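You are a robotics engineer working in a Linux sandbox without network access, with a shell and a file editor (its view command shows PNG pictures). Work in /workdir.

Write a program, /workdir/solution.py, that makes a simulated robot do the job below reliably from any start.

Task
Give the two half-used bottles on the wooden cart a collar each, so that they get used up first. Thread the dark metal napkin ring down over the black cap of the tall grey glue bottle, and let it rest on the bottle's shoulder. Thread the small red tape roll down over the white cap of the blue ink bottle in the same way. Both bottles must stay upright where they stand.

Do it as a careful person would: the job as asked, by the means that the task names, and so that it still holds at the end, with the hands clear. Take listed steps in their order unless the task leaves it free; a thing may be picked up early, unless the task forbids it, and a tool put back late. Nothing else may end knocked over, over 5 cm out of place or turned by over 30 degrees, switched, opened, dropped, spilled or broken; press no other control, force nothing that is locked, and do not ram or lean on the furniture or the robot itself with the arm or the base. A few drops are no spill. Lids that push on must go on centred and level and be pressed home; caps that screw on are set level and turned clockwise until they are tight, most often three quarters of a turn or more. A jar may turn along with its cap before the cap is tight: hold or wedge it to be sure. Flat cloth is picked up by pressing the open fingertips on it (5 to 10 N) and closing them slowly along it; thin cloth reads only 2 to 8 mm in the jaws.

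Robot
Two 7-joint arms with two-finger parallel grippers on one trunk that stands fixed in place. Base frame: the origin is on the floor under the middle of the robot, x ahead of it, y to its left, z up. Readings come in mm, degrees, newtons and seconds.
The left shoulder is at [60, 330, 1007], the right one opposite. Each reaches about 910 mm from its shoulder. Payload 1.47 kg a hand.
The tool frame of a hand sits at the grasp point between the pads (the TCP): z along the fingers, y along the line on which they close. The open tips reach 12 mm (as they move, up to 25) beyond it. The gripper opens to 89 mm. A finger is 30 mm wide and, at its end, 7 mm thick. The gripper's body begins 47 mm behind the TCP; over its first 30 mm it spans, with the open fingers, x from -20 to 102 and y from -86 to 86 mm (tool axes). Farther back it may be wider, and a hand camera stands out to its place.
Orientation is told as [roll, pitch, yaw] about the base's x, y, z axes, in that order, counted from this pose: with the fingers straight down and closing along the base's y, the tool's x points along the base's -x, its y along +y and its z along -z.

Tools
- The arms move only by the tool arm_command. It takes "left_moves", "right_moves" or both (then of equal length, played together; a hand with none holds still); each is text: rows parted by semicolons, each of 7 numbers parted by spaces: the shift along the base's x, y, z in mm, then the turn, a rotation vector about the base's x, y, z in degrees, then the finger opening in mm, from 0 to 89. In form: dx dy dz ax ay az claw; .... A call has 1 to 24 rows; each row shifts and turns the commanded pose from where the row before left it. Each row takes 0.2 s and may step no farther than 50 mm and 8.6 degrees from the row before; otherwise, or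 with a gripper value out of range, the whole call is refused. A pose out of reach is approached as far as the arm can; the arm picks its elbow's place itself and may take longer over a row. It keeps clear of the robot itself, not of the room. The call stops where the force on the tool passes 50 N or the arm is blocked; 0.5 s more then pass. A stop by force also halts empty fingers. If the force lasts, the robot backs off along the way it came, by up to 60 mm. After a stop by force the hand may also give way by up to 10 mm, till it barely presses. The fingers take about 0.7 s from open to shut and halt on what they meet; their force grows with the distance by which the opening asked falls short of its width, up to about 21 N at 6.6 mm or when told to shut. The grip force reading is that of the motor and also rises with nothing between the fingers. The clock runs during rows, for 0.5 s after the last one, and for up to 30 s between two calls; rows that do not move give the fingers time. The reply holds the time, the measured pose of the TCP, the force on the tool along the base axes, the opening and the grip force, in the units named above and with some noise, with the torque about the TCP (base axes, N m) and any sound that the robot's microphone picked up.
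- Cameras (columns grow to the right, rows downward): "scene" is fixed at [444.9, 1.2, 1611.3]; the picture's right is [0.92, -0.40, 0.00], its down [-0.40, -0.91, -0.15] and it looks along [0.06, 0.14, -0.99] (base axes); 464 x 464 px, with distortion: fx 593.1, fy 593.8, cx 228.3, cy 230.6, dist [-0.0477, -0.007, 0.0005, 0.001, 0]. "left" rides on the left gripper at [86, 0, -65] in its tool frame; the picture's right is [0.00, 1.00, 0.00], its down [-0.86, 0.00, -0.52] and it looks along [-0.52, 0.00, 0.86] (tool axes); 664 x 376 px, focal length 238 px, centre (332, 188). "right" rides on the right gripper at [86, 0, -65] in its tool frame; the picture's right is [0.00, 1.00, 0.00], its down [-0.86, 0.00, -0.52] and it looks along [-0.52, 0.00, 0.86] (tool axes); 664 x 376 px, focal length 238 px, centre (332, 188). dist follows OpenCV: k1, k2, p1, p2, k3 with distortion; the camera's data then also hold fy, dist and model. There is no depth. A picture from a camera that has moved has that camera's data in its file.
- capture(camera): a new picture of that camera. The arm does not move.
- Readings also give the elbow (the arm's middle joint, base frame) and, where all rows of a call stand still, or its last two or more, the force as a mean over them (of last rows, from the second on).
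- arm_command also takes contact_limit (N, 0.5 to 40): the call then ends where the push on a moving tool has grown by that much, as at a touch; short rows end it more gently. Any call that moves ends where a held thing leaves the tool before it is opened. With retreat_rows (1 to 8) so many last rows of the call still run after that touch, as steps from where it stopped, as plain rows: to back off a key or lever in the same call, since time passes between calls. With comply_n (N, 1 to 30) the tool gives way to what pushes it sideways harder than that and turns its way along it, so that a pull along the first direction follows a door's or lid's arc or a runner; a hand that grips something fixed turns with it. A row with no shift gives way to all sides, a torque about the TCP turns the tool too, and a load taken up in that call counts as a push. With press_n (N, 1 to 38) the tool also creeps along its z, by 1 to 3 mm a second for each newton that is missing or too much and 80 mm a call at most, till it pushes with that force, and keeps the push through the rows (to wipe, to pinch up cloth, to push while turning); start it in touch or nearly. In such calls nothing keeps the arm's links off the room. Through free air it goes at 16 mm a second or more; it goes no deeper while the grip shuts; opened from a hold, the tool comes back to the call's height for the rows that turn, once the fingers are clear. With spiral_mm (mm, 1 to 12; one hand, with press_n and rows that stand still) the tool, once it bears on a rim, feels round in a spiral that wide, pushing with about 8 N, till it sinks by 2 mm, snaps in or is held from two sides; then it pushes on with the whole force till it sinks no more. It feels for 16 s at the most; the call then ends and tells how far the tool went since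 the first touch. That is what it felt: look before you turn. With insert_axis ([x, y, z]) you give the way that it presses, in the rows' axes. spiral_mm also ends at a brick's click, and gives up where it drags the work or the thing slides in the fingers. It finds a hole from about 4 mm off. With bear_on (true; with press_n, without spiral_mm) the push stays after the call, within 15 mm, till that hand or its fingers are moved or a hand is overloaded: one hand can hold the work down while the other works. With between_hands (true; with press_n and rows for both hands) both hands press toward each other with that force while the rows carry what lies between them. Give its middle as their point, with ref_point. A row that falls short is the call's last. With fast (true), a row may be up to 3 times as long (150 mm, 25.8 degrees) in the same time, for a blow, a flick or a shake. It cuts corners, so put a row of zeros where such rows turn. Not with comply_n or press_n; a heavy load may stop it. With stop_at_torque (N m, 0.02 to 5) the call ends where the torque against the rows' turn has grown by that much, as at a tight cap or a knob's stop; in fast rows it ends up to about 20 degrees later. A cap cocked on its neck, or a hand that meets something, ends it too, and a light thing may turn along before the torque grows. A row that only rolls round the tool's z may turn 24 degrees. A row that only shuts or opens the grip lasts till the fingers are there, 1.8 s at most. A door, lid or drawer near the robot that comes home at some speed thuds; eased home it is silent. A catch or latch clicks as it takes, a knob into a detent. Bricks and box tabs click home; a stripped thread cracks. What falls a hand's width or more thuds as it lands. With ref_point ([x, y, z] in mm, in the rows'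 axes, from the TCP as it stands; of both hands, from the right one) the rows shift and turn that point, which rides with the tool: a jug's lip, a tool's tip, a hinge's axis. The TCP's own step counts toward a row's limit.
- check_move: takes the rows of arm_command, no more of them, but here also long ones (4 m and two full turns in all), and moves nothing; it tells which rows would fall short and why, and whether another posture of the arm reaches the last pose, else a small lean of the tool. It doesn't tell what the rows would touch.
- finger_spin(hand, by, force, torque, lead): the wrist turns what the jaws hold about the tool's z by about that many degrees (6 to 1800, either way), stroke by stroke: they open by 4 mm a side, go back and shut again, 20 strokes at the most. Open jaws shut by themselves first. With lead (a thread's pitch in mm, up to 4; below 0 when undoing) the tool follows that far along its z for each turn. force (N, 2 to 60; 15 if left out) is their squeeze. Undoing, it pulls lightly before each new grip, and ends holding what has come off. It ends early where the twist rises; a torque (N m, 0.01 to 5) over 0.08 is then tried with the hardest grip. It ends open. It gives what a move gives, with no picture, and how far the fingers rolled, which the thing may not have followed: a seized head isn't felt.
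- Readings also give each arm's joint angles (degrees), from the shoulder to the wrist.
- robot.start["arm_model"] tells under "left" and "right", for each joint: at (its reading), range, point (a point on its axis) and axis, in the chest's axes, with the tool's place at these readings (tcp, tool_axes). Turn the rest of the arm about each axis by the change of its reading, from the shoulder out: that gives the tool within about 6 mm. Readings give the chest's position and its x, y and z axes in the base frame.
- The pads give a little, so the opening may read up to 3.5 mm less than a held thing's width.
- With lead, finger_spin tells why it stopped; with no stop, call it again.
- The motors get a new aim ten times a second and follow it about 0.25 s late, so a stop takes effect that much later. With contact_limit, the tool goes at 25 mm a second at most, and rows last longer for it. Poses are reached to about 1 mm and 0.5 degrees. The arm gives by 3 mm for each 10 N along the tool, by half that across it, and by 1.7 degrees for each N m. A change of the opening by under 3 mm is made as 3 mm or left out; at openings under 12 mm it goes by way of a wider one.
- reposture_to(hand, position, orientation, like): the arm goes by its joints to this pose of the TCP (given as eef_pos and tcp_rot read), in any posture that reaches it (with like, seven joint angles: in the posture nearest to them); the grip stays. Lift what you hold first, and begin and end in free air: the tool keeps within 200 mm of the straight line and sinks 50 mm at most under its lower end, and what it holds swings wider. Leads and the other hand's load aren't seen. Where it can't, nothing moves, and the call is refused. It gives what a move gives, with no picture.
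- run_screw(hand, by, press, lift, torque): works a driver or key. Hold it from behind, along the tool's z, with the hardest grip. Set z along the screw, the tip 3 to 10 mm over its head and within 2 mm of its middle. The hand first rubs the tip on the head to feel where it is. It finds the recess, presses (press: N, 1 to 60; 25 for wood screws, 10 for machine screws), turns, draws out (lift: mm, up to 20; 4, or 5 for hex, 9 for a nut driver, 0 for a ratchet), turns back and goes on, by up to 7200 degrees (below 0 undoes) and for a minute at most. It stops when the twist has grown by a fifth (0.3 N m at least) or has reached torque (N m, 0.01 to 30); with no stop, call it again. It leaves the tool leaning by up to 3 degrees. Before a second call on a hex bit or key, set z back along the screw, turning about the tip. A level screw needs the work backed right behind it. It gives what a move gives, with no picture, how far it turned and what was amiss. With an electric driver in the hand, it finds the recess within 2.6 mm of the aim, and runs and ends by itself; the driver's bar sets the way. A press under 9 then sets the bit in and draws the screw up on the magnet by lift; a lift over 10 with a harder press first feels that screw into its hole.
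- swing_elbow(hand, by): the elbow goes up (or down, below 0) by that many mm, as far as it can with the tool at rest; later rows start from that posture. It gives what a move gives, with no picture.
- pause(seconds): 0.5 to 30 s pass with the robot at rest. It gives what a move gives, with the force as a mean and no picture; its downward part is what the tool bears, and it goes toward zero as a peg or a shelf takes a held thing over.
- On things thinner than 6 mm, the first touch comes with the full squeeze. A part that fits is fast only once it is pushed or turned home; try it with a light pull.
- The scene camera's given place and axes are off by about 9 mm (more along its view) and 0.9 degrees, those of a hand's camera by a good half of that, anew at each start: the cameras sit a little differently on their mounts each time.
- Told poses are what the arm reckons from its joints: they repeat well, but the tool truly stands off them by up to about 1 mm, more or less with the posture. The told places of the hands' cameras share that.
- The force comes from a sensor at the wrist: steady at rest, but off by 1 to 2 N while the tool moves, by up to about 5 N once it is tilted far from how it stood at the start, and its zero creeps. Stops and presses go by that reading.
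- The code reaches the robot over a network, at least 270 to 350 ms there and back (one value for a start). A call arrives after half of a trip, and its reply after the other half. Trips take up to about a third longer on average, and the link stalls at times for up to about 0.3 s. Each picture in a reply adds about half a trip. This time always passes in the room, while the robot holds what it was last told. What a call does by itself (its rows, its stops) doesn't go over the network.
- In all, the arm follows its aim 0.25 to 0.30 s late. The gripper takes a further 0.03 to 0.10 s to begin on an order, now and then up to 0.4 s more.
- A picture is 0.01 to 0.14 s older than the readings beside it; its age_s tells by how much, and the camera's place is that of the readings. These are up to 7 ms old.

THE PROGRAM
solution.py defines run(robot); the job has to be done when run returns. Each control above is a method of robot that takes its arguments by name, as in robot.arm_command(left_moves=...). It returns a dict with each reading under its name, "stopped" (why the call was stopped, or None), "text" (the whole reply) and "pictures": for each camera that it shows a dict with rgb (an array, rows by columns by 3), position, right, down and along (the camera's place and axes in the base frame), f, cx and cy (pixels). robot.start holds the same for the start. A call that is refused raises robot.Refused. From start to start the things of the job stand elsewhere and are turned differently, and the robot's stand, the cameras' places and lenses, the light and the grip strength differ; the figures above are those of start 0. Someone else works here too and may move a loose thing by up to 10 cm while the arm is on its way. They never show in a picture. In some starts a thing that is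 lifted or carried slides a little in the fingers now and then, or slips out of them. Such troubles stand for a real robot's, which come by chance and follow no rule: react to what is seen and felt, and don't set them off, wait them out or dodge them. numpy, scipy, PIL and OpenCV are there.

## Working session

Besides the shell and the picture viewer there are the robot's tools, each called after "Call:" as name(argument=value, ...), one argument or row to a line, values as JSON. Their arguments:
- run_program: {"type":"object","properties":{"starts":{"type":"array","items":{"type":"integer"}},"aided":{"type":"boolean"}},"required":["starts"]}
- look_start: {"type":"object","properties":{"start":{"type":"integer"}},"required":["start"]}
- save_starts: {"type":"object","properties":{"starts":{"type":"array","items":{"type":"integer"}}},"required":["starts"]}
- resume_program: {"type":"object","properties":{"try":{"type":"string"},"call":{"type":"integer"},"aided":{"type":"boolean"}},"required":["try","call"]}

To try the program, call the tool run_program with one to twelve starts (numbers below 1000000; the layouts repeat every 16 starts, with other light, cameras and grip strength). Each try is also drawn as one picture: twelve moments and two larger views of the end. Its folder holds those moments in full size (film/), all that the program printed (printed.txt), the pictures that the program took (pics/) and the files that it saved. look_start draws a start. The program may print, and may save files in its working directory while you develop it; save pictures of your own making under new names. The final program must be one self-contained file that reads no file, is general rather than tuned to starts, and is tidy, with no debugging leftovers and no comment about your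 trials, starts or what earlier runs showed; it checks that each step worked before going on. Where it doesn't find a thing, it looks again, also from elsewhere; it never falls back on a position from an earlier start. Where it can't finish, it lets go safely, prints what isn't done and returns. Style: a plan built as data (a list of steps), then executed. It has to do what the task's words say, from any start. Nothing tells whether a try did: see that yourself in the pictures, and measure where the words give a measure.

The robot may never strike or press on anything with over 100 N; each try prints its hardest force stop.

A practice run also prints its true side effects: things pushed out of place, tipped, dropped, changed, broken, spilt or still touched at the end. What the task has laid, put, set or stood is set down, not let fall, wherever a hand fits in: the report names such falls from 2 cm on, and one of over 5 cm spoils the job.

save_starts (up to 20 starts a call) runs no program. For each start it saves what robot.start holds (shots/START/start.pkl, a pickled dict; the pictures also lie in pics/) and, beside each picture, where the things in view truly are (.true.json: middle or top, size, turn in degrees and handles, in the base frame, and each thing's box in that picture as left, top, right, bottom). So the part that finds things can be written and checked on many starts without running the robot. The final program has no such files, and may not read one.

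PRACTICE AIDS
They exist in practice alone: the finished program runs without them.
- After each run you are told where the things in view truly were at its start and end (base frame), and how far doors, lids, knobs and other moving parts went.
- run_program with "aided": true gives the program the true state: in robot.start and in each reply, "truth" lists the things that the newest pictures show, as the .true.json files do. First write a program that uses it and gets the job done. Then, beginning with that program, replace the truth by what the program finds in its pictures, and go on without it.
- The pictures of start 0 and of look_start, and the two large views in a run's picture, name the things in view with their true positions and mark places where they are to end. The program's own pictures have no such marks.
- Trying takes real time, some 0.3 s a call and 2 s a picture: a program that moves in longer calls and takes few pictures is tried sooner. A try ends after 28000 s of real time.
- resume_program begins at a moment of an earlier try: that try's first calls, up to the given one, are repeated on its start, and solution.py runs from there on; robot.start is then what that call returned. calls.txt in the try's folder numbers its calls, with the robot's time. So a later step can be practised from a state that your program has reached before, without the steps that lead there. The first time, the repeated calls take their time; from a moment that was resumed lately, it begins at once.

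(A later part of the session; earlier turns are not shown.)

Call:
run_program(
  starts=[1132,1134,1146],
  aided=true,
)

```text
start 1132: the program ran to its end; ended at 766 s after 294 calls; force stops 0; side effects: none; picture: runs/021_start1132/film.png
truly, at the start (base frame, mm): napkin ring middle [658.0, -128.0, 739.0], turned -13.0 degrees; glue bottle middle [508.0, -81.0, 792.0], turned 118.0 degrees; paper tape roll middle [511.0, 178.0, 737.0], turned -147.0 degrees; ink bottle middle [493.0, 51.0, 777.0], turned -122.0 degrees; small keepsake box lid middle [820.0, 100.0, 945.0], turned -90.0 degrees
truly, at the end (base frame, mm): napkin ring middle [608.0, 38.0, 739.0], turned -59.0 degrees; glue bottle middle [508.0, -81.0, 792.0], turned 118.0 degrees; paper tape roll middle [554.0, 90.0, 737.0], turned -145.0 degrees; ink bottle middle [493.0, 51.0, 777.0], turned -122.0 degrees; flat gift bag middle [574.0, -372.0, 754.0], turned -84.0 degrees; flat gift bag middle [570.0, -372.0, 747.0], turned -95.0 degrees; flat gift bag middle [571.0, -367.0, 740.0], turned -92.0 degrees; flat gift bag middle [572.0, -371.0, 733.0], turned -84.0 degrees; gift card middle [785.0, -240.0, 930.0], turned -100.0 degrees; card box lid middle [785.0, -195.0, 911.0], turned -90.0 degrees

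start 1134: the program ran to its end; ended at 707 s after 264 calls; force stops 0; side effects: none; picture: runs/021_start1134/film.png
truly, at the start (base frame, mm): napkin ring middle [671.0, -24.0, 739.0], turned -141.0 degrees; glue bottle middle [741.0, -96.0, 792.0], turned -26.0 degrees; paper tape roll middle [622.0, 57.0, 737.0], turned -65.0 degrees; ink bottle middle [711.0, 190.0, 777.0], turned 134.0 degrees
truly, at the end (base frame, mm): napkin ring middle [641.0, -91.0, 739.0], turned -166.0 degrees; glue bottle middle [741.0, -96.0, 792.0], turned -26.0 degrees; paper tape roll middle [659.0, 47.0, 737.0], turned -62.0 degrees; ink bottle middle [711.0, 190.0, 777.0], turned 134.0 degrees; flat gift bag middle [674.0, -322.0, 754.0], turned -84.0 degrees; flat gift bag middle [670.0, -322.0, 747.0], turned -95.0 degrees; flat gift bag middle [671.0, -317.0, 740.0], turned -92.0 degrees; flat gift bag middle [672.0, -321.0, 733.0], turned -84.0 degrees
truly, parts that move: cart pull out tray slides from 0 (shut) to 260 (open) mm: 0 at the start, 0 to 0 on the way, 0 at the end

start 1146: the program ran to its end; ended at 798 s after 300 calls; force stops 0; side effects: none; picture: runs/021_start1146/film.png
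truly, at the start (base frame, mm): napkin ring middle [624.0, 14.0, 739.0], turned 9.0 degrees; glue bottle middle [520.0, 129.0, 792.0], turned 114.0 degrees; paper tape roll middle [590.0, 234.0, 737.0], turned 112.0 degrees; ink bottle middle [505.0, 15.0, 777.0], turned 130.0 degrees; small keepsake box lid middle [820.0, 150.0, 945.0], turned -90.0 degrees; small keepsake box middle [820.0, 150.0, 907.0], turned -90.0 degrees; card box lid middle [785.0, -145.0, 911.0], turned -90.0 degrees; gift card middle [785.0, -190.0, 930.0], turned -100.0 degrees; keepsake box lid middle [815.0, 150.0, 836.0], turned -90.0 degrees
truly, at the end (base frame, mm): napkin ring middle [575.0, -78.0, 739.0], turned -6.0 degrees; glue bottle middle [520.0, 129.0, 792.0], turned 114.0 degrees; paper tape roll middle [642.0, 146.0, 737.0], turned 82.0 degrees; ink bottle middle [505.0, 15.0, 777.0], turned 130.0 degrees; flat gift bag middle [574.0, -322.0, 754.0], turned -84.0 degrees; flat gift bag middle [570.0, -322.0, 747.0], turned -95.0 degrees; flat gift bag middle [571.0, -317.0, 740.0], turned -92.0 degrees; flat gift bag middle [572.0, -321.0, 733.0], turned -84.0 degrees; gift card middle [785.0, -190.0, 930.0], turned -100.0 degrees
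truly, parts that move: cart pull out tray slides from 0 (shut) to 260 (open) mm: 0 at the start, 0 to 0 on the way, 0 at the end
```

```bash
cd /workdir && grep -hE "^HOOK" runs/021_*/trace.txt | sort -k2,2 -k4,4n -k6,6n -k8,8n | cut -c6-120; grep -hE "^SAY" runs/021_*/trace.txt | cut -c1-90 | sort | uniq -c
```

```text
napk lean -48 cant -20 dir 19 EDGE short 5 of 65
napk lean -48 cant -20 dir 51 flat short -1 of 57
napk lean -48 cant -20 dir 60 EDGE short -5 of 51
napk lean -48 cant -20 dir 86 flat short 2 of 64
napk lean -48 cant -20 dir 96 flat short 2 of 65
napk lean -48 cant -20 dir 279 flat short -4 of 65
napk lean -48 cant 20 dir 59 flat short -3 of 64
napk lean -48 cant 20 dir 111 EDGE short 6 of 42
napk lean -48 cant 20 dir 131 flat short -2 of 42
napk lean -48 cant 20 dir 144 EDGE short 3 of 43
napk lean -48 cant 20 dir 151 flat short -2 of 61
napk lean -48 cant 20 dir 190 flat short -2 of 53
napk lean -20 cant -46 dir 55 flat short -4 of 58
napk lean -20 cant -46 dir 156 flat short 30 of 54
napk lean -20 cant 46 dir 127 flat short 3 of 47
napk lean -20 cant 46 dir 176 flat short 15 of 54
napk lean -20 cant 46 dir 243 SETBACK the left hand fell short
napk lean 20 cant -46 dir 124 flat short -5 of 45
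napk lean 20 cant -46 dir 263 flat short -1 of 48
napk lean 20 cant -46 dir 286 flat short 2 of 50
napk lean 20 cant -46 dir 333 flat short 11 of 49
napk lean 20 cant -36 dir 182 flat short -7 of 42
napk lean 20 cant -36 dir 191 flat short -3 of 70
napk lean 20 cant -36 dir 308 flat short 11 of 56
napk lean 20 cant 36 dir 222 flat short -2 of 55
napk lean 20 cant 36 dir 244 flat short -5 of 47
napk lean 20 cant 36 dir 250 flat short -6 of 49
napk lean 20 cant 46 dir 156 flat short -3 of 49
napk lean 28 cant -22 dir 39 flat short 9 of 44
napk lean 28 cant -22 dir 156 SETBACK the napkin ring is not in sight
napk lean 28 cant -22 dir 207 flat short -4 of 43
napk lean 28 cant 22 dir 52 flat short 0 of 54
napk lean 28 cant 22 dir 122 flat short -5 of 56
napk lean 28 cant 22 dir 204 flat short -3 of 67
napk lean 28 cant 22 dir 222 flat short -4 of 69
napk lean 28 cant 22 dir 228 flat short -4 of 45
napk lean 28 cant 22 dir 260 flat short -2 of 58
napk lean 28 cant 22 dir 321 flat short 1 of 55
tape lean -48 cant -20 dir 208 flat short -1 of 49
tape lean -48 cant -20 dir 210 flat short -3 of 57
tape lean -48 cant -20 dir 247 flat short -3 of 41
tape lean -48 cant -20 dir 268 flat short -2 of 54
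tape lean -48 cant -20 dir 298 flat short -5 of 45
tape lean -48 cant 20 dir 119 flat short -5 of 65
tape lean -48 cant 20 dir 323 flat short -2 of 41
tape lean -20 cant -46 dir 97 flat short -5 of 69
tape lean 20 cant 46 dir 43 SETBACK the napkin ring is not in sight
tape lean 28 cant -22 dir 257 flat short -3 of 55
tape lean 28 cant -22 dir 295 flat short -2 of 43
tape lean 28 cant -22 dir 347 flat short 0 of 54
tape lean 28 cant 22 dir 299 flat short -0 of 45
      1 SAY Setback the left hand fell short
      2 SAY Setback the napkin ring is not in sight
```

```bash
cd /workdir && cat build.sh && wc -l src/*.py && cat src/p1_base.py src/p2_see.py
```

```text
#!/bin/sh
cd /workdir
cat src/p1_base.py src/p2_see.py src/p3_find.py src/p4_arm.py src/p5_plan.py src/p6_job.py > solution.py
[ "$1" = final ] || cat src/dev_tail.py >> solution.py
python -m py_compile solution.py && wc -l solution.py
   17 src/dev_drop.py
   28 src/dev_edge.py
   22 src/dev_hook.py
   40 src/dev_hook2.py
   61 src/dev_tail.py
   21 src/eng0.py
  187 src/p1_base.py
  302 src/p2_see.py
  103 src/p3_find.py
  121 src/p4_arm.py
  305 src/p5_plan.py
  456 src/p6_job.py
  131 src/vision.py
 1794 total
"""Thread the napkin ring over the glue bottle's cap and the tape roll over the ink bottle's cap.

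Lengths are in mm, angles in degrees, places in the base frame unless a name says otherwise.
"""
from contextlib import suppress
from dataclasses import dataclass, field, replace
from functools import cached_property, lru_cache
from itertools import product

import cv2
import numpy as np
from scipy import ndimage
from scipy.spatial.transform import Rotation

UP = np.array([0.0, 0.0, 1.0])
CART_TOP = 730.0
FINGERS_DOWN = np.diag([-1.0, 1.0, -1.0])


class Setback(Exception):
    """A step did not work out; the message tells what was seen or felt."""


class Impasse(Setback):
    """A setback that beginning again would not mend."""


# ---------------------------------------------------------------- the things

@dataclass(frozen=True)
class Thing:
    """A round thing: its outer profile as (radius, height) from foot to top, and its hole."""
    name: str
    profile: tuple
    bore: float = 0.0      # radius of a ring's hole
    seat: float = 0.0      # height at which a collar's foot rests on a bottle
    colour: str = ""
    cap_colour: str = ""

    @property
    def radius(self):
        return self.profile[0][0]

    @property
    def height(self):
        return self.profile[-1][1]

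    @property
    def corners(self):
        """Points around each circle of the profile."""
        around = spokes(np.radians(np.arange(0, 360, 20)))
        return np.vstack([radius * around + height * UP for radius, height in self.profile])


NAPKIN_RING = Thing("napkin ring", ((17.95, 0), (17.95, 18.15)), bore=15.15, colour="olive")
TAPE_ROLL = Thing("tape roll", ((21.65, 0), (21.65, 14.85)), bore=14.4, colour="red")
GLUE_BOTTLE = Thing("glue bottle", ((20.9, 3.2), (20.8, 89.1), (12.4, 99.1), (11.95, 124.1)),
                    seat=97.0, colour="grey", cap_colour="black")
INK_BOTTLE = Thing("ink bottle", ((17.0, 2.2), (16.75, 66.8), (10.5, 75.0), (10.1, 93.6)),
                   seat=74.0, colour="blue", cap_colour="white")
THINGS = (GLUE_BOTTLE, INK_BOTTLE, TAPE_ROLL, NAPKIN_RING)
BOTTLE_FOR = {NAPKIN_RING: GLUE_BOTTLE, TAPE_ROLL: INK_BOTTLE}


# ---------------------------------------------------------------- geometry

def turn(vector):
    return Rotation.from_rotvec(vector, degrees=True).as_matrix()


def unit(vectors):
    return vectors / np.maximum(np.linalg.norm(vectors, axis=-1, keepdims=True), 1e-9)


def grid(*axes):
    return np.stack(np.meshgrid(*axes, indexing="ij"), -1).reshape(-1, len(axes))


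def spokes(angles):
    return np.stack([np.cos(angles), np.sin(angles), np.zeros_like(angles)], -1)


@dataclass(frozen=True, eq=False)
class Frame:
    """A place with axes (as columns). a @ b is b, given in a, seen from a's parent."""
    at: np.ndarray
    axes: np.ndarray = field(default_factory=lambda: np.eye(3))

    def __matmul__(self, other):
        return Frame(self.out(other.at), self.axes @ other.axes)

    def inverse(self):
        return Frame(-self.at @ self.axes, self.axes.T)

    def out(self, points):
        return points @ self.axes.T + self.at

    def into(self, points):
        return (points - self.at) @ self.axes

    def shifted(self, by):
        return Frame(self.at + by, self.axes)


@dataclass(frozen=True, eq=False)
class Pose:
    """A pose of the tool: fingers down, canted sideways, its top leaning toward its camera, then turned by yaw."""
    at: np.ndarray
    yaw: float = 0.0
    lean: float = 0.0
    cant: float = 0.0

    @property
    def angles(self):
        return np.array([self.yaw, self.lean, self.cant], float)

    @cached_property
    def frame(self):
        swing = Rotation.from_euler("ZYX", self.angles * [1, -1, 1], degrees=True)
        return Frame(self.at, swing.as_matrix() @ FINGERS_DOWN)

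    def shifted(self, by):
        return replace(self, at=self.at + by)

    def at_least(self, height):
        return self.shifted(max(height - self.at[2], 0) * UP)

    def is_like(self, other):
        return np.linalg.norm((self.at - other.at)[:2]) < 15 and all(abs(self.angles - other.angles) < [25, 10, 10])

    def way_to(self, goal, step, angle):
        """Evenly spaced poses from here to the goal, at most step and angle apart."""
        shift, change = goal.at - self.at, goal.angles - self.angles
        swing = np.hypot(abs(change[0]) + abs(change[2]), change[1])
        count = int(np.ceil(max(np.linalg.norm(shift) / step, swing / angle) - 1e-3))
        return [Pose(self.at + k * shift, *(self.angles + k * change)) for k in np.arange(1, count + 1) / count]


def way_through(poses, step, angle):
    return [pose for start, goal in zip(poses, poses[1:]) for pose in start.way_to(goal, step, angle)]


def contains(thing, points, margin=0.0):
    """Which points, given in the thing's own frame, lie in it."""
    radius, height = np.hypot(points[..., 0], points[..., 1]), points[..., 2]
    radii, heights = np.transpose(thing.profile)
    return ((height > -margin) & (height < thing.height + margin)
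            & (radius < np.interp(height, heights, radii) + margin)
            & (radius >= thing.bore - margin if thing.bore else True))


def outline(thing, eye):
    """Points and tangents of the edges that the thing shows to an eye, all in its own frame."""
    around = spokes(np.linspace(0, 2 * np.pi, 60, endpoint=False))
    corners = [(thing.bore, 0), *thing.profile, (thing.bore, thing.height)]
    corners += corners[:1] if thing.bore else []
    corners = np.array(corners, float)
    normals = unit(np.diff(corners, axis=0)[:, ::-1] * [1, -1])
    points, tangents = [], []
    for k in range(1, len(corners) - (0 if thing.bore else 1)):
        circle = corners[k, 0] * around + corners[k, 1] * UP
        before, after = (np.sum((n[0] * around + n[1] * UP) * (eye - circle), 1) > 0
                         for n in (normals[k - 1], normals[k % len(normals)]))
        cap_foot = not thing.bore and k == len(corners) - 3
        shown = before & after if cap_foot else before != after
        points.append(circle[shown])
        tangents.append(np.cross(UP, around[shown]))
    distance, bearing = np.hypot(eye[0], eye[1]), np.arctan2(eye[1], eye[0])
    for (r0, z0), (r1, z1), normal in zip(thing.profile, thing.profile[1:], normals[1:]):
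        cosine = (r0 - normal[1] * (eye[2] - z0) / normal[0]) / max(distance, 1e-6)
        if abs(cosine) < 1:
            count = int(np.clip((z1 - z0) / 2, 3, 20))
            for side in spokes(bearing + np.arccos(cosine) * np.array([1, -1])):
                line = np.linspace(r0 * side + z0 * UP, r1 * side + z1 * UP, count + 2)[1:-1]
                points.append(line)
                tangents.append(np.tile(unit(line[1] - line[0]), (count, 1)))
    return np.vstack(points), np.vstack(tangents)


def hidden(points, eye, thing, frame, margin):
    """Which points the thing, standing at frame, hides from the eye."""
    start, ray = frame.into(points), unit(frame.into(eye) - frame.into(points))
    nearest = np.sum((thing.height / 2 * UP - start) * ray, 1)
    size = np.hypot(thing.radius, thing.height / 2) + max(margin, 0)
    steps = nearest[:, None] + np.arange(-size, size, 1.5)
    inside = contains(thing, start[:, None] + steps[..., None] * ray[:, None], margin)
    return (inside & (steps > 0)).any(1)


# ---------------------------------------------------------------- the hand's shape

def fingertip(gap):
    """How far the fingertips reach beyond the TCP at this opening."""
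    return 24.6 - 13.0 * (gap / 89.0) ** 2


def finger_blocks(gap):
    """Pads and their links as blocks (low corner, high corner) in the tool frame."""
    side, tip = gap / 2, fingertip(gap)
    blocks = np.array([[[-15.5, side, tip - 38], [15.5, side + 7.5, tip]],
                       [[-10, side, tip - 48], [10, side + 14, tip - 8]],
                       [[-15, side - 4, tip - 62], [15, side + 24, tip - 40]],
                       [[-12, side, tip - 78], [12, side + 38, tip - 56]],
                       [[-9, 30, -90], [9, side + 48, tip - 66]]])
    return np.vstack([blocks, blocks * [1, -1, 1]])


def block_points(block, spacing):
    """Points spread over the faces of a block."""
    points = grid(*(np.linspace(a, b, max(2, int(abs(b - a) / spacing) + 1)) for a, b in zip(*block)))
    return points[(np.isclose(points, block[0]) | np.isclose(points, block[1])).any(1)]


@lru_cache(None)
def hand_points(gap):
    """Points all over the hand in the tool frame: fingers, body, camera and wrist."""
    body = np.array([[[-29, -52, -85], [29, 52, -47]], [[-38, -52, -150], [38, 52, -85]],
                     [[-58, -19, -127], [-30, 19, -83]], [[30, -16, -135], [90, 16, -85]],
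                     [[70, -16, -105], [110, 16, -52]]], float)
    wrist = [56 * spokes(np.radians(np.arange(0, 360, 20))) - depth * UP for depth in range(150, 300, 20)]
    return np.vstack([block_points(block, 11) for block in (*finger_blocks(gap), *body)] + wrist)


# ---------------------------------------------------------------- pictures

CAMERA_MOUNT = Frame(np.array([86.0, 0.0, -65.0]),
                     unit(np.array([[0, 1, 0], [-0.856, 0, -0.517], [-0.517, 0, 0.856]])).T)
# Straight edges of an open finger that its camera sees; y counts from the pad's face.
FINGER_EDGES = (((-14.5, -0.2, 6.5), (-14.5, -0.2, -22.5), 24), ((11.0, -0.2, 11.0), (-11.0, -0.2, 11.0), 14),
                ((14.8, 6.0, 10.9), (14.8, 2.5, 10.9), 4), ((16.1, 6.3, -1.5), (16.1, 6.3, 8.5), 10),
                ((7.9, 13.4, -22.5), (7.9, 13.4, -7.5), 16))
# Mean and spread of (log brightness, log green/red, log blue/red), counted from the cart's wood.
COLOURS = {"wood": ((-0.1, 0.0, 0.0), (0.45, 0.08, 0.17)),
           "olive": ((-0.8, 0.15, 0.28), (0.52, 0.12, 0.23)),
           "red": ((-0.3, -0.65, -0.24), (0.7, 0.22, 0.28)),
           "grey": ((0.55, 0.38, 0.80), (0.45, 0.10, 0.20)),
           "black": ((-0.35, 0.35, 0.72), (0.3, 0.08, 0.18)),
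           "blue": ((0.05, 0.70, 1.65), (0.6, 0.28, 0.42)),
           "white": ((0.95, 0.38, 0.76), (0.3, 0.09, 0.17)),
           "dark green": ((-0.4, 0.48, 0.77), (0.35, 0.08, 0.16))}
CONTRAST = np.array([[0.33, 0.33, 0.33], [1.2, -1.2, 0], [0.5, 0.5, -1.0]], np.float32).T


def sample(image, pixels):
    """The image's values at fractional pixel places, in an array of any shape."""
    flat = pixels.reshape(-1, 2).astype(np.float32)
    padded = np.concatenate([flat, np.zeros((512 - len(flat) % 512, 2), np.float32)])
    values = cv2.remap(image, padded.reshape(-1, 512, 2), None, cv2.INTER_LINEAR,
                       borderMode=cv2.BORDER_REPLICATE)
    channels = image.shape[2:]
    return values.reshape(-1, *channels)[:len(flat)].reshape(*pixels.shape[:-1], *channels)


class Picture:
    """A picture with its lens; points are given in the camera's frame."""

    def __init__(self, rgb, lens):
        self.image = rgb.astype(np.float32)
        self.focal, self.centre = lens["f"], np.array([lens["cx"], lens["cy"]]) - 0.5

    def project(self, points):
        return self.focal * points[..., :2] / np.maximum(points[..., 2:], 5.0) + self.centre

    def within(self, pixels):
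        rows, columns = self.image.shape[:2]
        return (pixels > 3).all(-1) & (pixels < [columns - 4, rows - 4]).all(-1)

    def normals(self, points, tangents):
        return unit(self.project(points + 0.1 * tangents) - self.project(points))[:, ::-1] * [-1, 1]

    def nearest_edges(self, pixels, normals, reach):
        """For each pixel, how far along its normal the likeliest edge lies, and how clear it is."""
        steps = np.arange(-reach - 1.5, reach + 1.6, 0.5)
        lines = pixels[:, None] + steps[:, None] * normals[:, None]
        colours = sum(sample(self.image, lines + k * normals[:, None, ::-1] * [1, -1]) for k in (-1, 0, 1)) / 3
        change = np.linalg.norm((colours[:, 4:] - colours[:, :-4]) @ CONTRAST, axis=-1)
        change /= colours.mean((1, 2))[:, None] + 20
        before, here, after, steps = change[:, :-2], change[:, 1:-1], change[:, 2:], steps[3:-3]
        peaks = np.where((here >= before) & (here > after), here, 0)
        best = np.arange(len(pixels)), np.argmax(np.sqrt(peaks) * np.exp(-0.5 * (steps / reach) ** 2), 1)
        bend = np.minimum(before[best] - 2 * here[best] + after[best], -1e-6)
        offsets = steps[best[1]] + np.clip(0.25 * (before[best] - after[best]) / bend, -0.5, 0.5)
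        return offsets, np.clip((peaks[best] - 0.04) / 0.14, 0, 1)

    def fit(self, edges, guess, slack, reaches=(5, 3, 2, 2)):
        """Move a body till its edges lie on the picture's. Gives its frame and the share that fits.

        edges(frame) gives visible points and tangents in the body's own frame; slack is the
        likely error of the guess along and about the body's axes.
        """
        frame, total, stiffness = guess, np.zeros(6), 1 / np.maximum(slack, 1e-3) ** 2
        for reach in reaches:
            points, tangents = edges(frame)
            if len(points) < 15:
                return frame, 0.0
            pixels = self.project(frame.out(points))
            normals = self.normals(frame.out(points), tangents @ frame.axes.T)
            offsets, clarity = self.nearest_edges(pixels, normals, reach)
            motions = [*np.eye(3), *(np.cross(axis, points) for axis in np.radians(np.eye(3)))]
            slopes = np.stack([np.sum((self.project(frame.out(points + 0.01 * m)) - pixels) * normals, 1) * 100
                               for m in motions], 1)
            step = np.zeros(6)
            for scale in reach * np.array([1, 0.5, 0.3, 0.25, 0.25]):
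                weighted = slopes.T * clarity / (1 + ((offsets - slopes @ step) / scale) ** 2)
                step = np.linalg.solve(weighted @ slopes + np.diag(stiffness), weighted @ offsets - stiffness * total)
            total += step
            frame = guess @ Frame(total[:3], turn(total[3:]))
        return frame, float(np.mean(clarity * (np.abs(offsets - slopes @ step) < 1.1)))


def camera_mount(pictures, gap):
    """Where a hand's camera sits in the tool frame, from the outline of its open fingers."""
    picture = Picture(np.max([p["rgb"] for p in pictures], 0), pictures[0])
    points, tangents = [], []
    for side in (1, -1):
        for start, end, count in FINGER_EDGES:
            line = (np.linspace(start, end, count) + [0, gap / 2, 0]) * [1, side, 1]
            points.append(line)
            tangents.append(np.tile(side * unit(line[1] - line[0]), (count, 1)))
    points, tangents = np.vstack(points), np.vstack(tangents)
    tool = CAMERA_MOUNT.inverse()
    outward = 3 * picture.normals(tool.out(points), tangents @ tool.axes.T)
    light = np.log(picture.image.mean(2) + 10)
    light = np.minimum(light, np.percentile(light, 40))
    shifts = grid(np.arange(-15, 15.1, 1.5), np.arange(-15, 15.1, 1.5), np.arange(-27, 27.1, 3))
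    pixels = picture.project(tool.out(points) + shifts[:, None])
    contrast = (sample(light, pixels + outward) - sample(light, pixels - outward)) * picture.within(pixels)

    def edges(frame):
        shown = picture.within(picture.project(frame.out(points)))
        return points[shown], tangents[shown]

    tool, support = picture.fit(edges, tool.shifted(shifts[np.argmax(contrast.mean(1))]), [9, 9, 9, 1.5, 1.5, 1.5])
    return tool.inverse(), support


class View(Picture):
    """A hand camera's picture, placed in the base frame."""

    def __init__(self, picture, tool, gap, mount, wood):
        super().__init__(picture["rgb"], picture)
        self.tool, self.camera, self.wood = tool, tool @ mount, wood
        logs = np.log(cv2.GaussianBlur(self.image, (0, 0), 0.8) + 6)
        self.tint = np.dstack([logs.mean(2), logs[..., 1] - logs[..., 0], logs[..., 2] - logs[..., 0]])
        self.covered = np.zeros(logs.shape[:2], np.uint8)
        for block in finger_blocks(gap):
            self.cover(tool.out(block_points(block, np.inf)))

    def pixels(self, points):
        return self.project(self.camera.into(points))

    def cover(self, corners):
        """From now on, leave out the part of the picture that a convex body with these corners takes up."""
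        hull = cv2.convexHull(self.pixels(corners).round().astype(np.int32))
        self.covered |= cv2.dilate(cv2.fillConvexPoly(np.zeros_like(self.covered), hull, 1), np.ones((7, 7), np.uint8))

    def shows(self, points, others=(), fingers=True):
        """Which points are in the picture, hidden neither by the fingers nor by the other things."""
        pixels = self.pixels(points)
        shown = self.within(pixels)
        if fingers:
            shown &= sample(self.covered, pixels) == 0
        for thing, frame in others:
            shown &= ~hidden(points, self.camera.at, thing, frame, 1.5)
        return shown

    def likeness(self, colour, points):
        """From 0 to 1: how much the picture has that colour at these points."""
        mean, spread = np.float32(COLOURS[colour])
        distance = np.sum(((sample(self.tint, self.pixels(points)) - self.wood - mean) / spread) ** 2, -1)
        return 1 / (1 + (distance / 2.5) ** 3)

    def edges(self, thing, frame, others, fingers=True):
        """The visible edge points and tangents of a thing at frame, and the share that nothing covers."""
        points, tangents = outline(thing, frame.into(self.camera.at))
        facing = ~hidden(frame.out(points), self.camera.at, thing, frame, -0.3)
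        shown = facing & self.shows(frame.out(points), others, fingers)
        return points[shown], tangents[shown], shown.sum() / max(facing.sum(), 1)

    def locate(self, thing, guess, slack, others=(), fingers=True):
        """Fit the thing's outline near the guess. Gives its frame and the share of the outline that fits."""
        frame, support = self.fit(lambda f: self.edges(thing, self.camera @ f, others, fingers)[:2],
                                  self.camera.inverse() @ guess, slack)
        return self.camera @ frame, support

    def colour_match(self, thing, feet, others=()):
        """For each place of the foot, from 0 to 1: how well the colours suit the upright thing."""
        toward = unit((self.camera.at - feet) * [1, 1, 0])
        axes = np.stack([toward, np.cross(UP, toward), np.broadcast_to(UP, toward.shape)], 1)
        around, front = spokes(np.radians(np.arange(0, 360, 36))), spokes(np.radians([-60, -30, 0, 30, 60]))
        if thing.bore:
            top = around * (thing.radius + thing.bore) / 2 + thing.height * UP
            parts = [(thing.colour, np.vstack([top, front * (thing.radius - 1) + thing.height / 2 * UP])),
                     ("wood", around * (thing.radius + 12) + thing.height / 2 * UP)]
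        else:
            body = front * (thing.radius - 2)
            parts = [(thing.cap_colour, around * thing.profile[-1][0] * 0.7 + (thing.height - 2) * UP),
                     (thing.colour, np.vstack([body + (thing.profile[1][1] - drop) * UP for drop in (0, 10)])),
                     ("wood", front * (thing.radius + 10))]
        match = np.ones(len(feet))
        for colour, offsets in parts:
            points = feet[:, None] + offsets @ axes
            shown = self.shows(points.reshape(-1, 3), others).reshape(len(feet), -1)
            match *= (np.sum(self.likeness(colour, points) * shown, 1) + 0.3) / (shown.sum(1) + 1)
        return match ** (1 / len(parts))


def wood_tint(views):
    """The tint of the cart's wood, which fills most of the middle of these views."""
    points = grid(np.arange(590, 710, 6.0), np.arange(-150, 150, 6.0), [CART_TOP])
    return np.median(np.vstack([sample(view.tint, view.pixels(points[view.shows(points)])) for view in views]), 0)


# ---------------------------------------------------------------- the cart

class Cart:
    """A map of the cart's top: the row of tall boxes at its back and the flat bags on it."""
    CELL = 3.0
    XS, YS = np.arange(420.0, 961.0, CELL), np.arange(-345.0, 346.0, CELL)
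    BOX_HEIGHT, LID_OVERHANG, BAG_HEIGHT = 240.0, 3.0, 30.0
    DEPTH = 240.0      # of the bare wood in front of the nearest box

    def __init__(self, views):
        self.cells = grid(self.XS, self.YS, [CART_TOP])

        def merged(measure, unseen, height=0.0):
            points = self.cells + height * UP
            seen = np.array([view.shows(points) for view in views])
            total = np.sum(seen * [measure(view, points) for view in views], 0)
            return ((total + 0.1 * unseen) / (seen.sum(0) + 0.1)).reshape(len(self.XS), -1)

        self.wood = merged(lambda view, points: view.likeness("wood", points), 0.5)
        pale = merged(lambda view, points: (sample(view.tint, view.pixels(points))[:, 2] > view.wood[2] + 0.22)
                      * (1 - view.likeness("dark green", points)), 0.0)
        bags = merged(lambda view, points: view.likeness("dark green", points), 0.5, self.BAG_HEIGHT)
        self.back = self.find_back(pale)
        self.to_boxes = self.signed_distance(self.XS[:, None] >= self.back - self.LID_OVERHANG)
        self.to_bags = self.signed_distance(self.largest_patch(ndimage.binary_opening(bags > 0.6, np.ones((15, 15)))))

    def find_back(self, pale):
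        """For each y, the x at which the wood ends at the foot of the boxes: a line with few steps."""
        def mean_over(layer, first, last):
            padded = np.pad(layer, ((40, 40), (0, 0)), mode="edge")
            return np.mean([padded[40 + k:40 + k + len(layer)] for k in range(first, last + 1)], 0)

        foot = (np.sqrt(mean_over(self.wood, -2, -1) * mean_over(pale, 0, 1))
                * mean_over(self.wood, -12, -1) * mean_over(pale * (1 - self.wood), 0, 40) ** 2).T
        jumps = np.abs(self.XS[:, None] - self.XS)
        price = np.minimum(jumps, 6.0 + 0.05 * jumps)
        totals = [foot[0]]
        for column in foot[1:]:
            totals.append(column + np.max(totals[-1] - price, 1))
        line = [totals[-1].argmax()]
        for total in totals[-2::-1]:
            line.append(np.argmax(total - price[line[-1]]))
        if totals[-1].max() < 12:
            raise Setback("the boxes at the back of the cart were not made out")
        return ndimage.minimum_filter1d(self.XS[line[::-1]] - self.CELL / 2, 7)

    @staticmethod
    def largest_patch(mask):
        patch = np.zeros(mask.shape, np.uint8)
        contours = cv2.findContours(np.uint8(mask), cv2.RETR_EXTERNAL, cv2.CHAIN_APPROX_SIMPLE)[0]
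        if contours:
            cv2.fillConvexPoly(patch, cv2.convexHull(max(contours, key=cv2.contourArea)), 1)
        return patch > 0

    def signed_distance(self, taken):
        if not taken.any():
            return np.full(taken.shape, 500.0)
        outside, inside = ndimage.distance_transform_edt(~taken), ndimage.distance_transform_edt(taken)
        return np.where(taken, 0.5 - inside, outside - 0.5) * self.CELL

    def read(self, layer, points):
        return sample(np.float32(layer), (points[..., 1::-1] - [self.YS[0], self.XS[0]]) / self.CELL)

    @property
    def front(self):
        return self.back.min() - self.DEPTH

    def places(self, margin):
        """The cells of the cart's top that lie this far from the boxes."""
        return self.cells[(self.read(self.to_boxes, self.cells) > margin) & (self.cells[:, 0] > self.front - 5)]

    def gaps(self, points):
        """For the boxes and for the bags: how far the points lie beside them and above them."""
        height = points[:, 2] - CART_TOP
        return [(self.read(self.to_boxes, points), height - self.BOX_HEIGHT),
                (self.read(self.to_bags, points), height - self.BAG_HEIGHT)]
```

```bash
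cd /workdir && cat src/p3_find.py src/p4_arm.py
```

```text
# ---------------------------------------------------------------- finding things

# How far a guess may be off, along and about the thing's own axes.
ON_CART = (8, 8, 1, 0, 0, 0)
ON_EDGE = (8, 1, 8, 0, 15, 0)
ON_SHOULDER = (2, 2, 2, 2, 2, 0)
IN_FINGERS = (2, 0.5, 1, 0.3, 3, 0)


@dataclass(frozen=True)
class Sighting:
    """A fit of a thing in a view, with marks from 0 to 1."""
    frame: Frame
    support: float     # share of its visible outline that lies on edges of the picture
    colour: float      # how well the colours suit it
    share: float       # share of its outline that nothing covers

    @property
    def score(self):
        return self.support * self.colour * self.share ** 0.5

    @property
    def is_find(self):
        return self.support > 0.6 and self.colour > 0.45 and self.share > 0.5

    @property
    def confirms(self):
        return self.share > 0.3 and self.support > 0.6 and self.colour > (0.15 if self.support > 0.8 else 0.35)

    @property
    def refutes(self):
        return self.share > 0.6 and (self.support < 0.35 or self.support < 0.7 and self.colour < 0.25)


def sight(view, thing, foot, others):
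    """Fit a thing that stands upright near this place."""
    frame, support = view.locate(thing, Frame(np.append(foot[:2], CART_TOP)), ON_CART, others)
    return Sighting(frame, support, view.colour_match(thing, frame.at[None], others)[0],
                    view.edges(thing, frame, others)[2])


def sight_ring(view, ring, guess, slack, others):
    """Fit a ring that does not lie flat on the cart."""
    frame, support = view.locate(ring, guess, slack, others)
    rim = frame.out(spokes(np.radians(np.arange(0, 360, 20))) * (ring.radius + ring.bore) / 2 + (ring.height - 2) * UP)
    shown = view.shows(rim, others)
    colour = np.sum(view.likeness(ring.colour, rim) * shown) / (shown.sum() + 1)
    return Sighting(frame, support, colour, view.edges(ring, frame, others)[2])


def standing_on_edge(ring, place, heading):
    """The frame of a ring that stands on its edge at this place, with its axis along the heading."""
    axis = spokes(np.radians(heading))
    middle = np.append(place[:2], CART_TOP + ring.radius)
    return Frame(middle - ring.height / 2 * axis, np.column_stack([np.cross(UP, axis), UP, axis]))


def search_on_edge(view, ring, cart, others):
    """The best sighting of a ring that stands on its edge anywhere on the cart, or None."""
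    feet = cart.places(0)
    feet = feet[view.shows(feet + ring.radius * UP)]
    if not len(feet):
        return None
    around = spokes(np.radians(np.arange(0, 360, 45)))
    body = np.vstack([around * 8 + 1.7 * ring.radius * UP, around * 8 + 0.3 * ring.radius * UP])
    beside = feet[:, None] + around * (ring.radius + 14) + ring.radius * UP
    match = (view.likeness(ring.colour, feet[:, None] + body).mean(1) * (1 - view.likeness(ring.colour, beside).mean(1))
             * (view.likeness("wood", beside).mean(1) > 0.35))
    sightings = []
    for _ in range(3):
        if match.max() > 0.3:
            foot = feet[match.argmax()]
            match = match * (np.linalg.norm(feet - foot, axis=1) > 10)
            rough = max((sight_ring(view, ring, standing_on_edge(ring, foot, heading), ON_EDGE, others)
                         for heading in np.arange(0.0, 180.0, 22.5)), key=lambda s: s.support)
            sightings.append(sight_ring(view, ring, rough.frame, ON_EDGE, others))
    return max((s for s in sightings if s.is_find), key=lambda s: s.score, default=None)


def search(view, thing, cart, others):
    """The best sighting of a thing that stands upright anywhere on the cart, or None."""
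    feet = cart.places(thing.radius - 10)
    feet = feet[view.within(view.pixels(feet + thing.height / 2 * UP))]
    match = view.colour_match(thing, feet) if len(feet) else np.zeros(1)
    sightings = []
    while len(sightings) < 5 and match.max() > 0.4:
        foot = feet[match.argmax()]
        match = match * (np.linalg.norm(feet - foot, axis=1) > 7)
        rough = sight(view, thing, foot, others)
        sightings.append(sight(view, thing, rough.frame.at, others) if rough.support > 0.3 else rough)
    return max((s for s in sightings if s.is_find), key=lambda s: s.score, default=None)


def measure_hold(view, ring, hold):
    """Where the ring sits in the tool frame now, given where it sat, and the share of its outline that fits."""
    slides = [(0, 0), (4, 0), (-4, 0), (0, -4), (0, 3), (4, -4), (-4, -4), (0, -8)]
    fits = [view.locate(ring, view.tool @ hold @ Frame(np.array([ahead, 0.0, up])), IN_FINGERS, fingers=False)
            for ahead, up in slides]
    best = max(fits, key=lambda fit: fit[1])
    frame, support = best if best[1] > fits[0][1] + 0.06 else fits[0]
    return view.tool.inverse() @ frame, support


# ---------------------------------------------------------------- an arm

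OPEN = 89.0
REST_JOINTS = [25, -33, -19, 131, -10, 80, -169]


class Arm:
    """One arm with its gripper and its camera."""

    def __init__(self, robot, hand):
        self.robot, self.hand = robot, hand
        self.side = 1 if hand == "left" else -1
        self.shoulder = np.array(robot.start["chest position"]) + [60, 330 * self.side, 0]
        self.rest = Pose(np.array([380.0, 330.0 * self.side, 1050.0]), 25.0 * self.side)
        self.read(robot.start)
        self.pose, self.commanded = Pose(self.tool.at, robot.start[f"{hand}_tcp_rot"][2]), self.tool
        self.opening, self.rest_joints = OPEN, self.joints
        self.mount = self.wood = None
        self.cramped = False       # it has fallen short of a pose though nothing stopped it

    def read(self, reply):
        axes = Rotation.from_euler("xyz", reply[f"{self.hand}_tcp_rot"], degrees=True).as_matrix() @ FINGERS_DOWN
        self.tool = Frame(np.array(reply[f"{self.hand}_eef_pos"], float), axes)
        self.gap = reply[f"{self.hand}_finger_gap"]
        self.joints = np.array(reply[f"{self.hand}_joint angles"], float)
        self.stopped = reply["stopped"]

    def reset_posture(self):
        """Go to rest by the joints, into a posture far from their limits."""
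        self.read(self.robot.reposture_to(hand=self.hand, position=self.rest.at.tolist(),
                                          orientation=[0, 0, self.rest.yaw], like=REST_JOINTS))
        self.pose, self.commanded = replace(self.rest, at=self.tool.at), self.tool
        if self.from_rest() > 15:
            raise Setback(f"the {self.hand} arm did not get to its resting place")
        self.rest_joints, self.cramped = self.joints, False

    def from_rest(self):
        return np.linalg.norm(self.tool.at - self.rest.at)

    def unwound(self, yaw, place):
        """The same yaw, in the one turn that the last joint can reach above this place."""
        ahead = np.degrees(np.arctan2(*(place - self.shoulder)[1::-1]))
        return ahead + self.side * (self.side * (yaw - ahead) % 360)

    def wrist(self, pose):
        """Where the forearm ends for the pose."""
        return pose.frame.out(76 * unit(pose.frame.into(self.shoulder) * [1, 1, 0]) - 247 * UP)

    def stretch(self, pose):
        """How far the arm has to stretch for the pose: 0 within easy reach, 1 at full length."""
        return max(0, (np.linalg.norm(self.wrist(pose) - self.shoulder) - 575) / 63)

    def strain(self, pose):
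        """How near the pose lies to the limits of the arm's length and of its last joint, from 0 to 1."""
        to_shoulder = pose.frame.into(self.shoulder)
        roll = self.side * np.degrees(np.arctan2(to_shoulder[1], to_shoulder[0])) % 360
        return max(self.stretch(pose), (24 - roll) / 14, (roll - 250) / 90)

    def rows(self, poses):
        rows, last = [], self.commanded
        for pose in poses:
            swing = Rotation.from_matrix(pose.frame.axes @ last.axes.T).as_rotvec(degrees=True)
            rows.append(" ".join(f"{value:.3f}" for value in (*(pose.at - last.at), *swing, self.opening)))
            last = pose.frame
        return {f"{self.hand}_moves": ";".join(rows)}

    def reaches(self, *poses):
        """Ask the robot whether the arm can go through these poses."""
        answer = self.robot.check_move(**self.rows(way_through((self.pose, *poses), 400, 75) or poses))
        return f"{self.hand} hand would fall short" not in answer

    def follow(self, poses, touch=None):
        """Go through the poses, a row each, and come to a halt. Tells whether it got to the last."""
        poses = [*poses, poses[-1]] if poses else []
        limit = {"contact_limit": touch} if touch else {}
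        for done in range(0, len(poses), 24):
            part = poses[done:done + 24]
            self.read(self.robot.arm_command(**self.rows(part), **limit))
            miss = self.tool.at - part[-1].at
            if self.stopped or np.linalg.norm(miss) > 4:
                near = min(part, key=lambda p: np.linalg.norm(p.at - self.tool.at)
                           + 100 * np.linalg.norm(p.frame.axes - self.tool.axes))
                self.pose, self.commanded = replace(near, at=self.tool.at), self.tool
                self.cramped |= not self.stopped
                return False
            self.pose = part[-1]
            twist = Rotation.from_matrix(self.tool.axes @ self.pose.frame.axes.T).as_rotvec(degrees=True)
            self.commanded = Frame(self.pose.at + 0.25 * miss, turn(0.25 * twist) @ self.pose.frame.axes)
        return True

    def move(self, *goals, step=35.0, touch=None):
        """Go straight from goal to goal."""
        if not self.follow(way_through((self.pose, *goals), step, 7.0), touch):
            raise Setback(self.stopped or f"the {self.hand} hand fell short")

    def set_fingers(self, opening):
        self.opening = opening
        rows = ";".join([f"0 0 0 0 0 0 {opening:.1f}"] * 4)
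        self.read(self.robot.arm_command(**{f"{self.hand}_moves": rows}))

    def shoot(self):
        """A picture with the tool's pose and the fingers' gap."""
        return self.robot.capture(camera=self.hand)["pictures"][self.hand], self.tool, self.gap

    def view(self):
        return View(*self.shoot(), self.mount, self.wood)

    def overview(self):
        """Views of the cart from three sides; the open fingers in them tell how the camera sits."""
        side, shots = self.side, []
        self.set_fingers(OPEN)
        for x, y, yaw, lean in ((560, 110, 0, 0), (580, -60, -15, 10), (590, -25, 75, 0)):
            self.move(Pose(np.array([x, 30 + side * y, 1005.0]), side * yaw, lean))
            shots.append(self.shoot())
        mount, support = camera_mount([shot[0] for shot in shots], self.gap)
        if support < 0.6:
            raise Setback(f"the {self.hand} camera does not show its fingers clearly")
        self.mount, self.wood = mount, wood_tint([View(*shot, mount, None) for shot in shots])
        return [View(*shot, mount, self.wood) for shot in shots]
```

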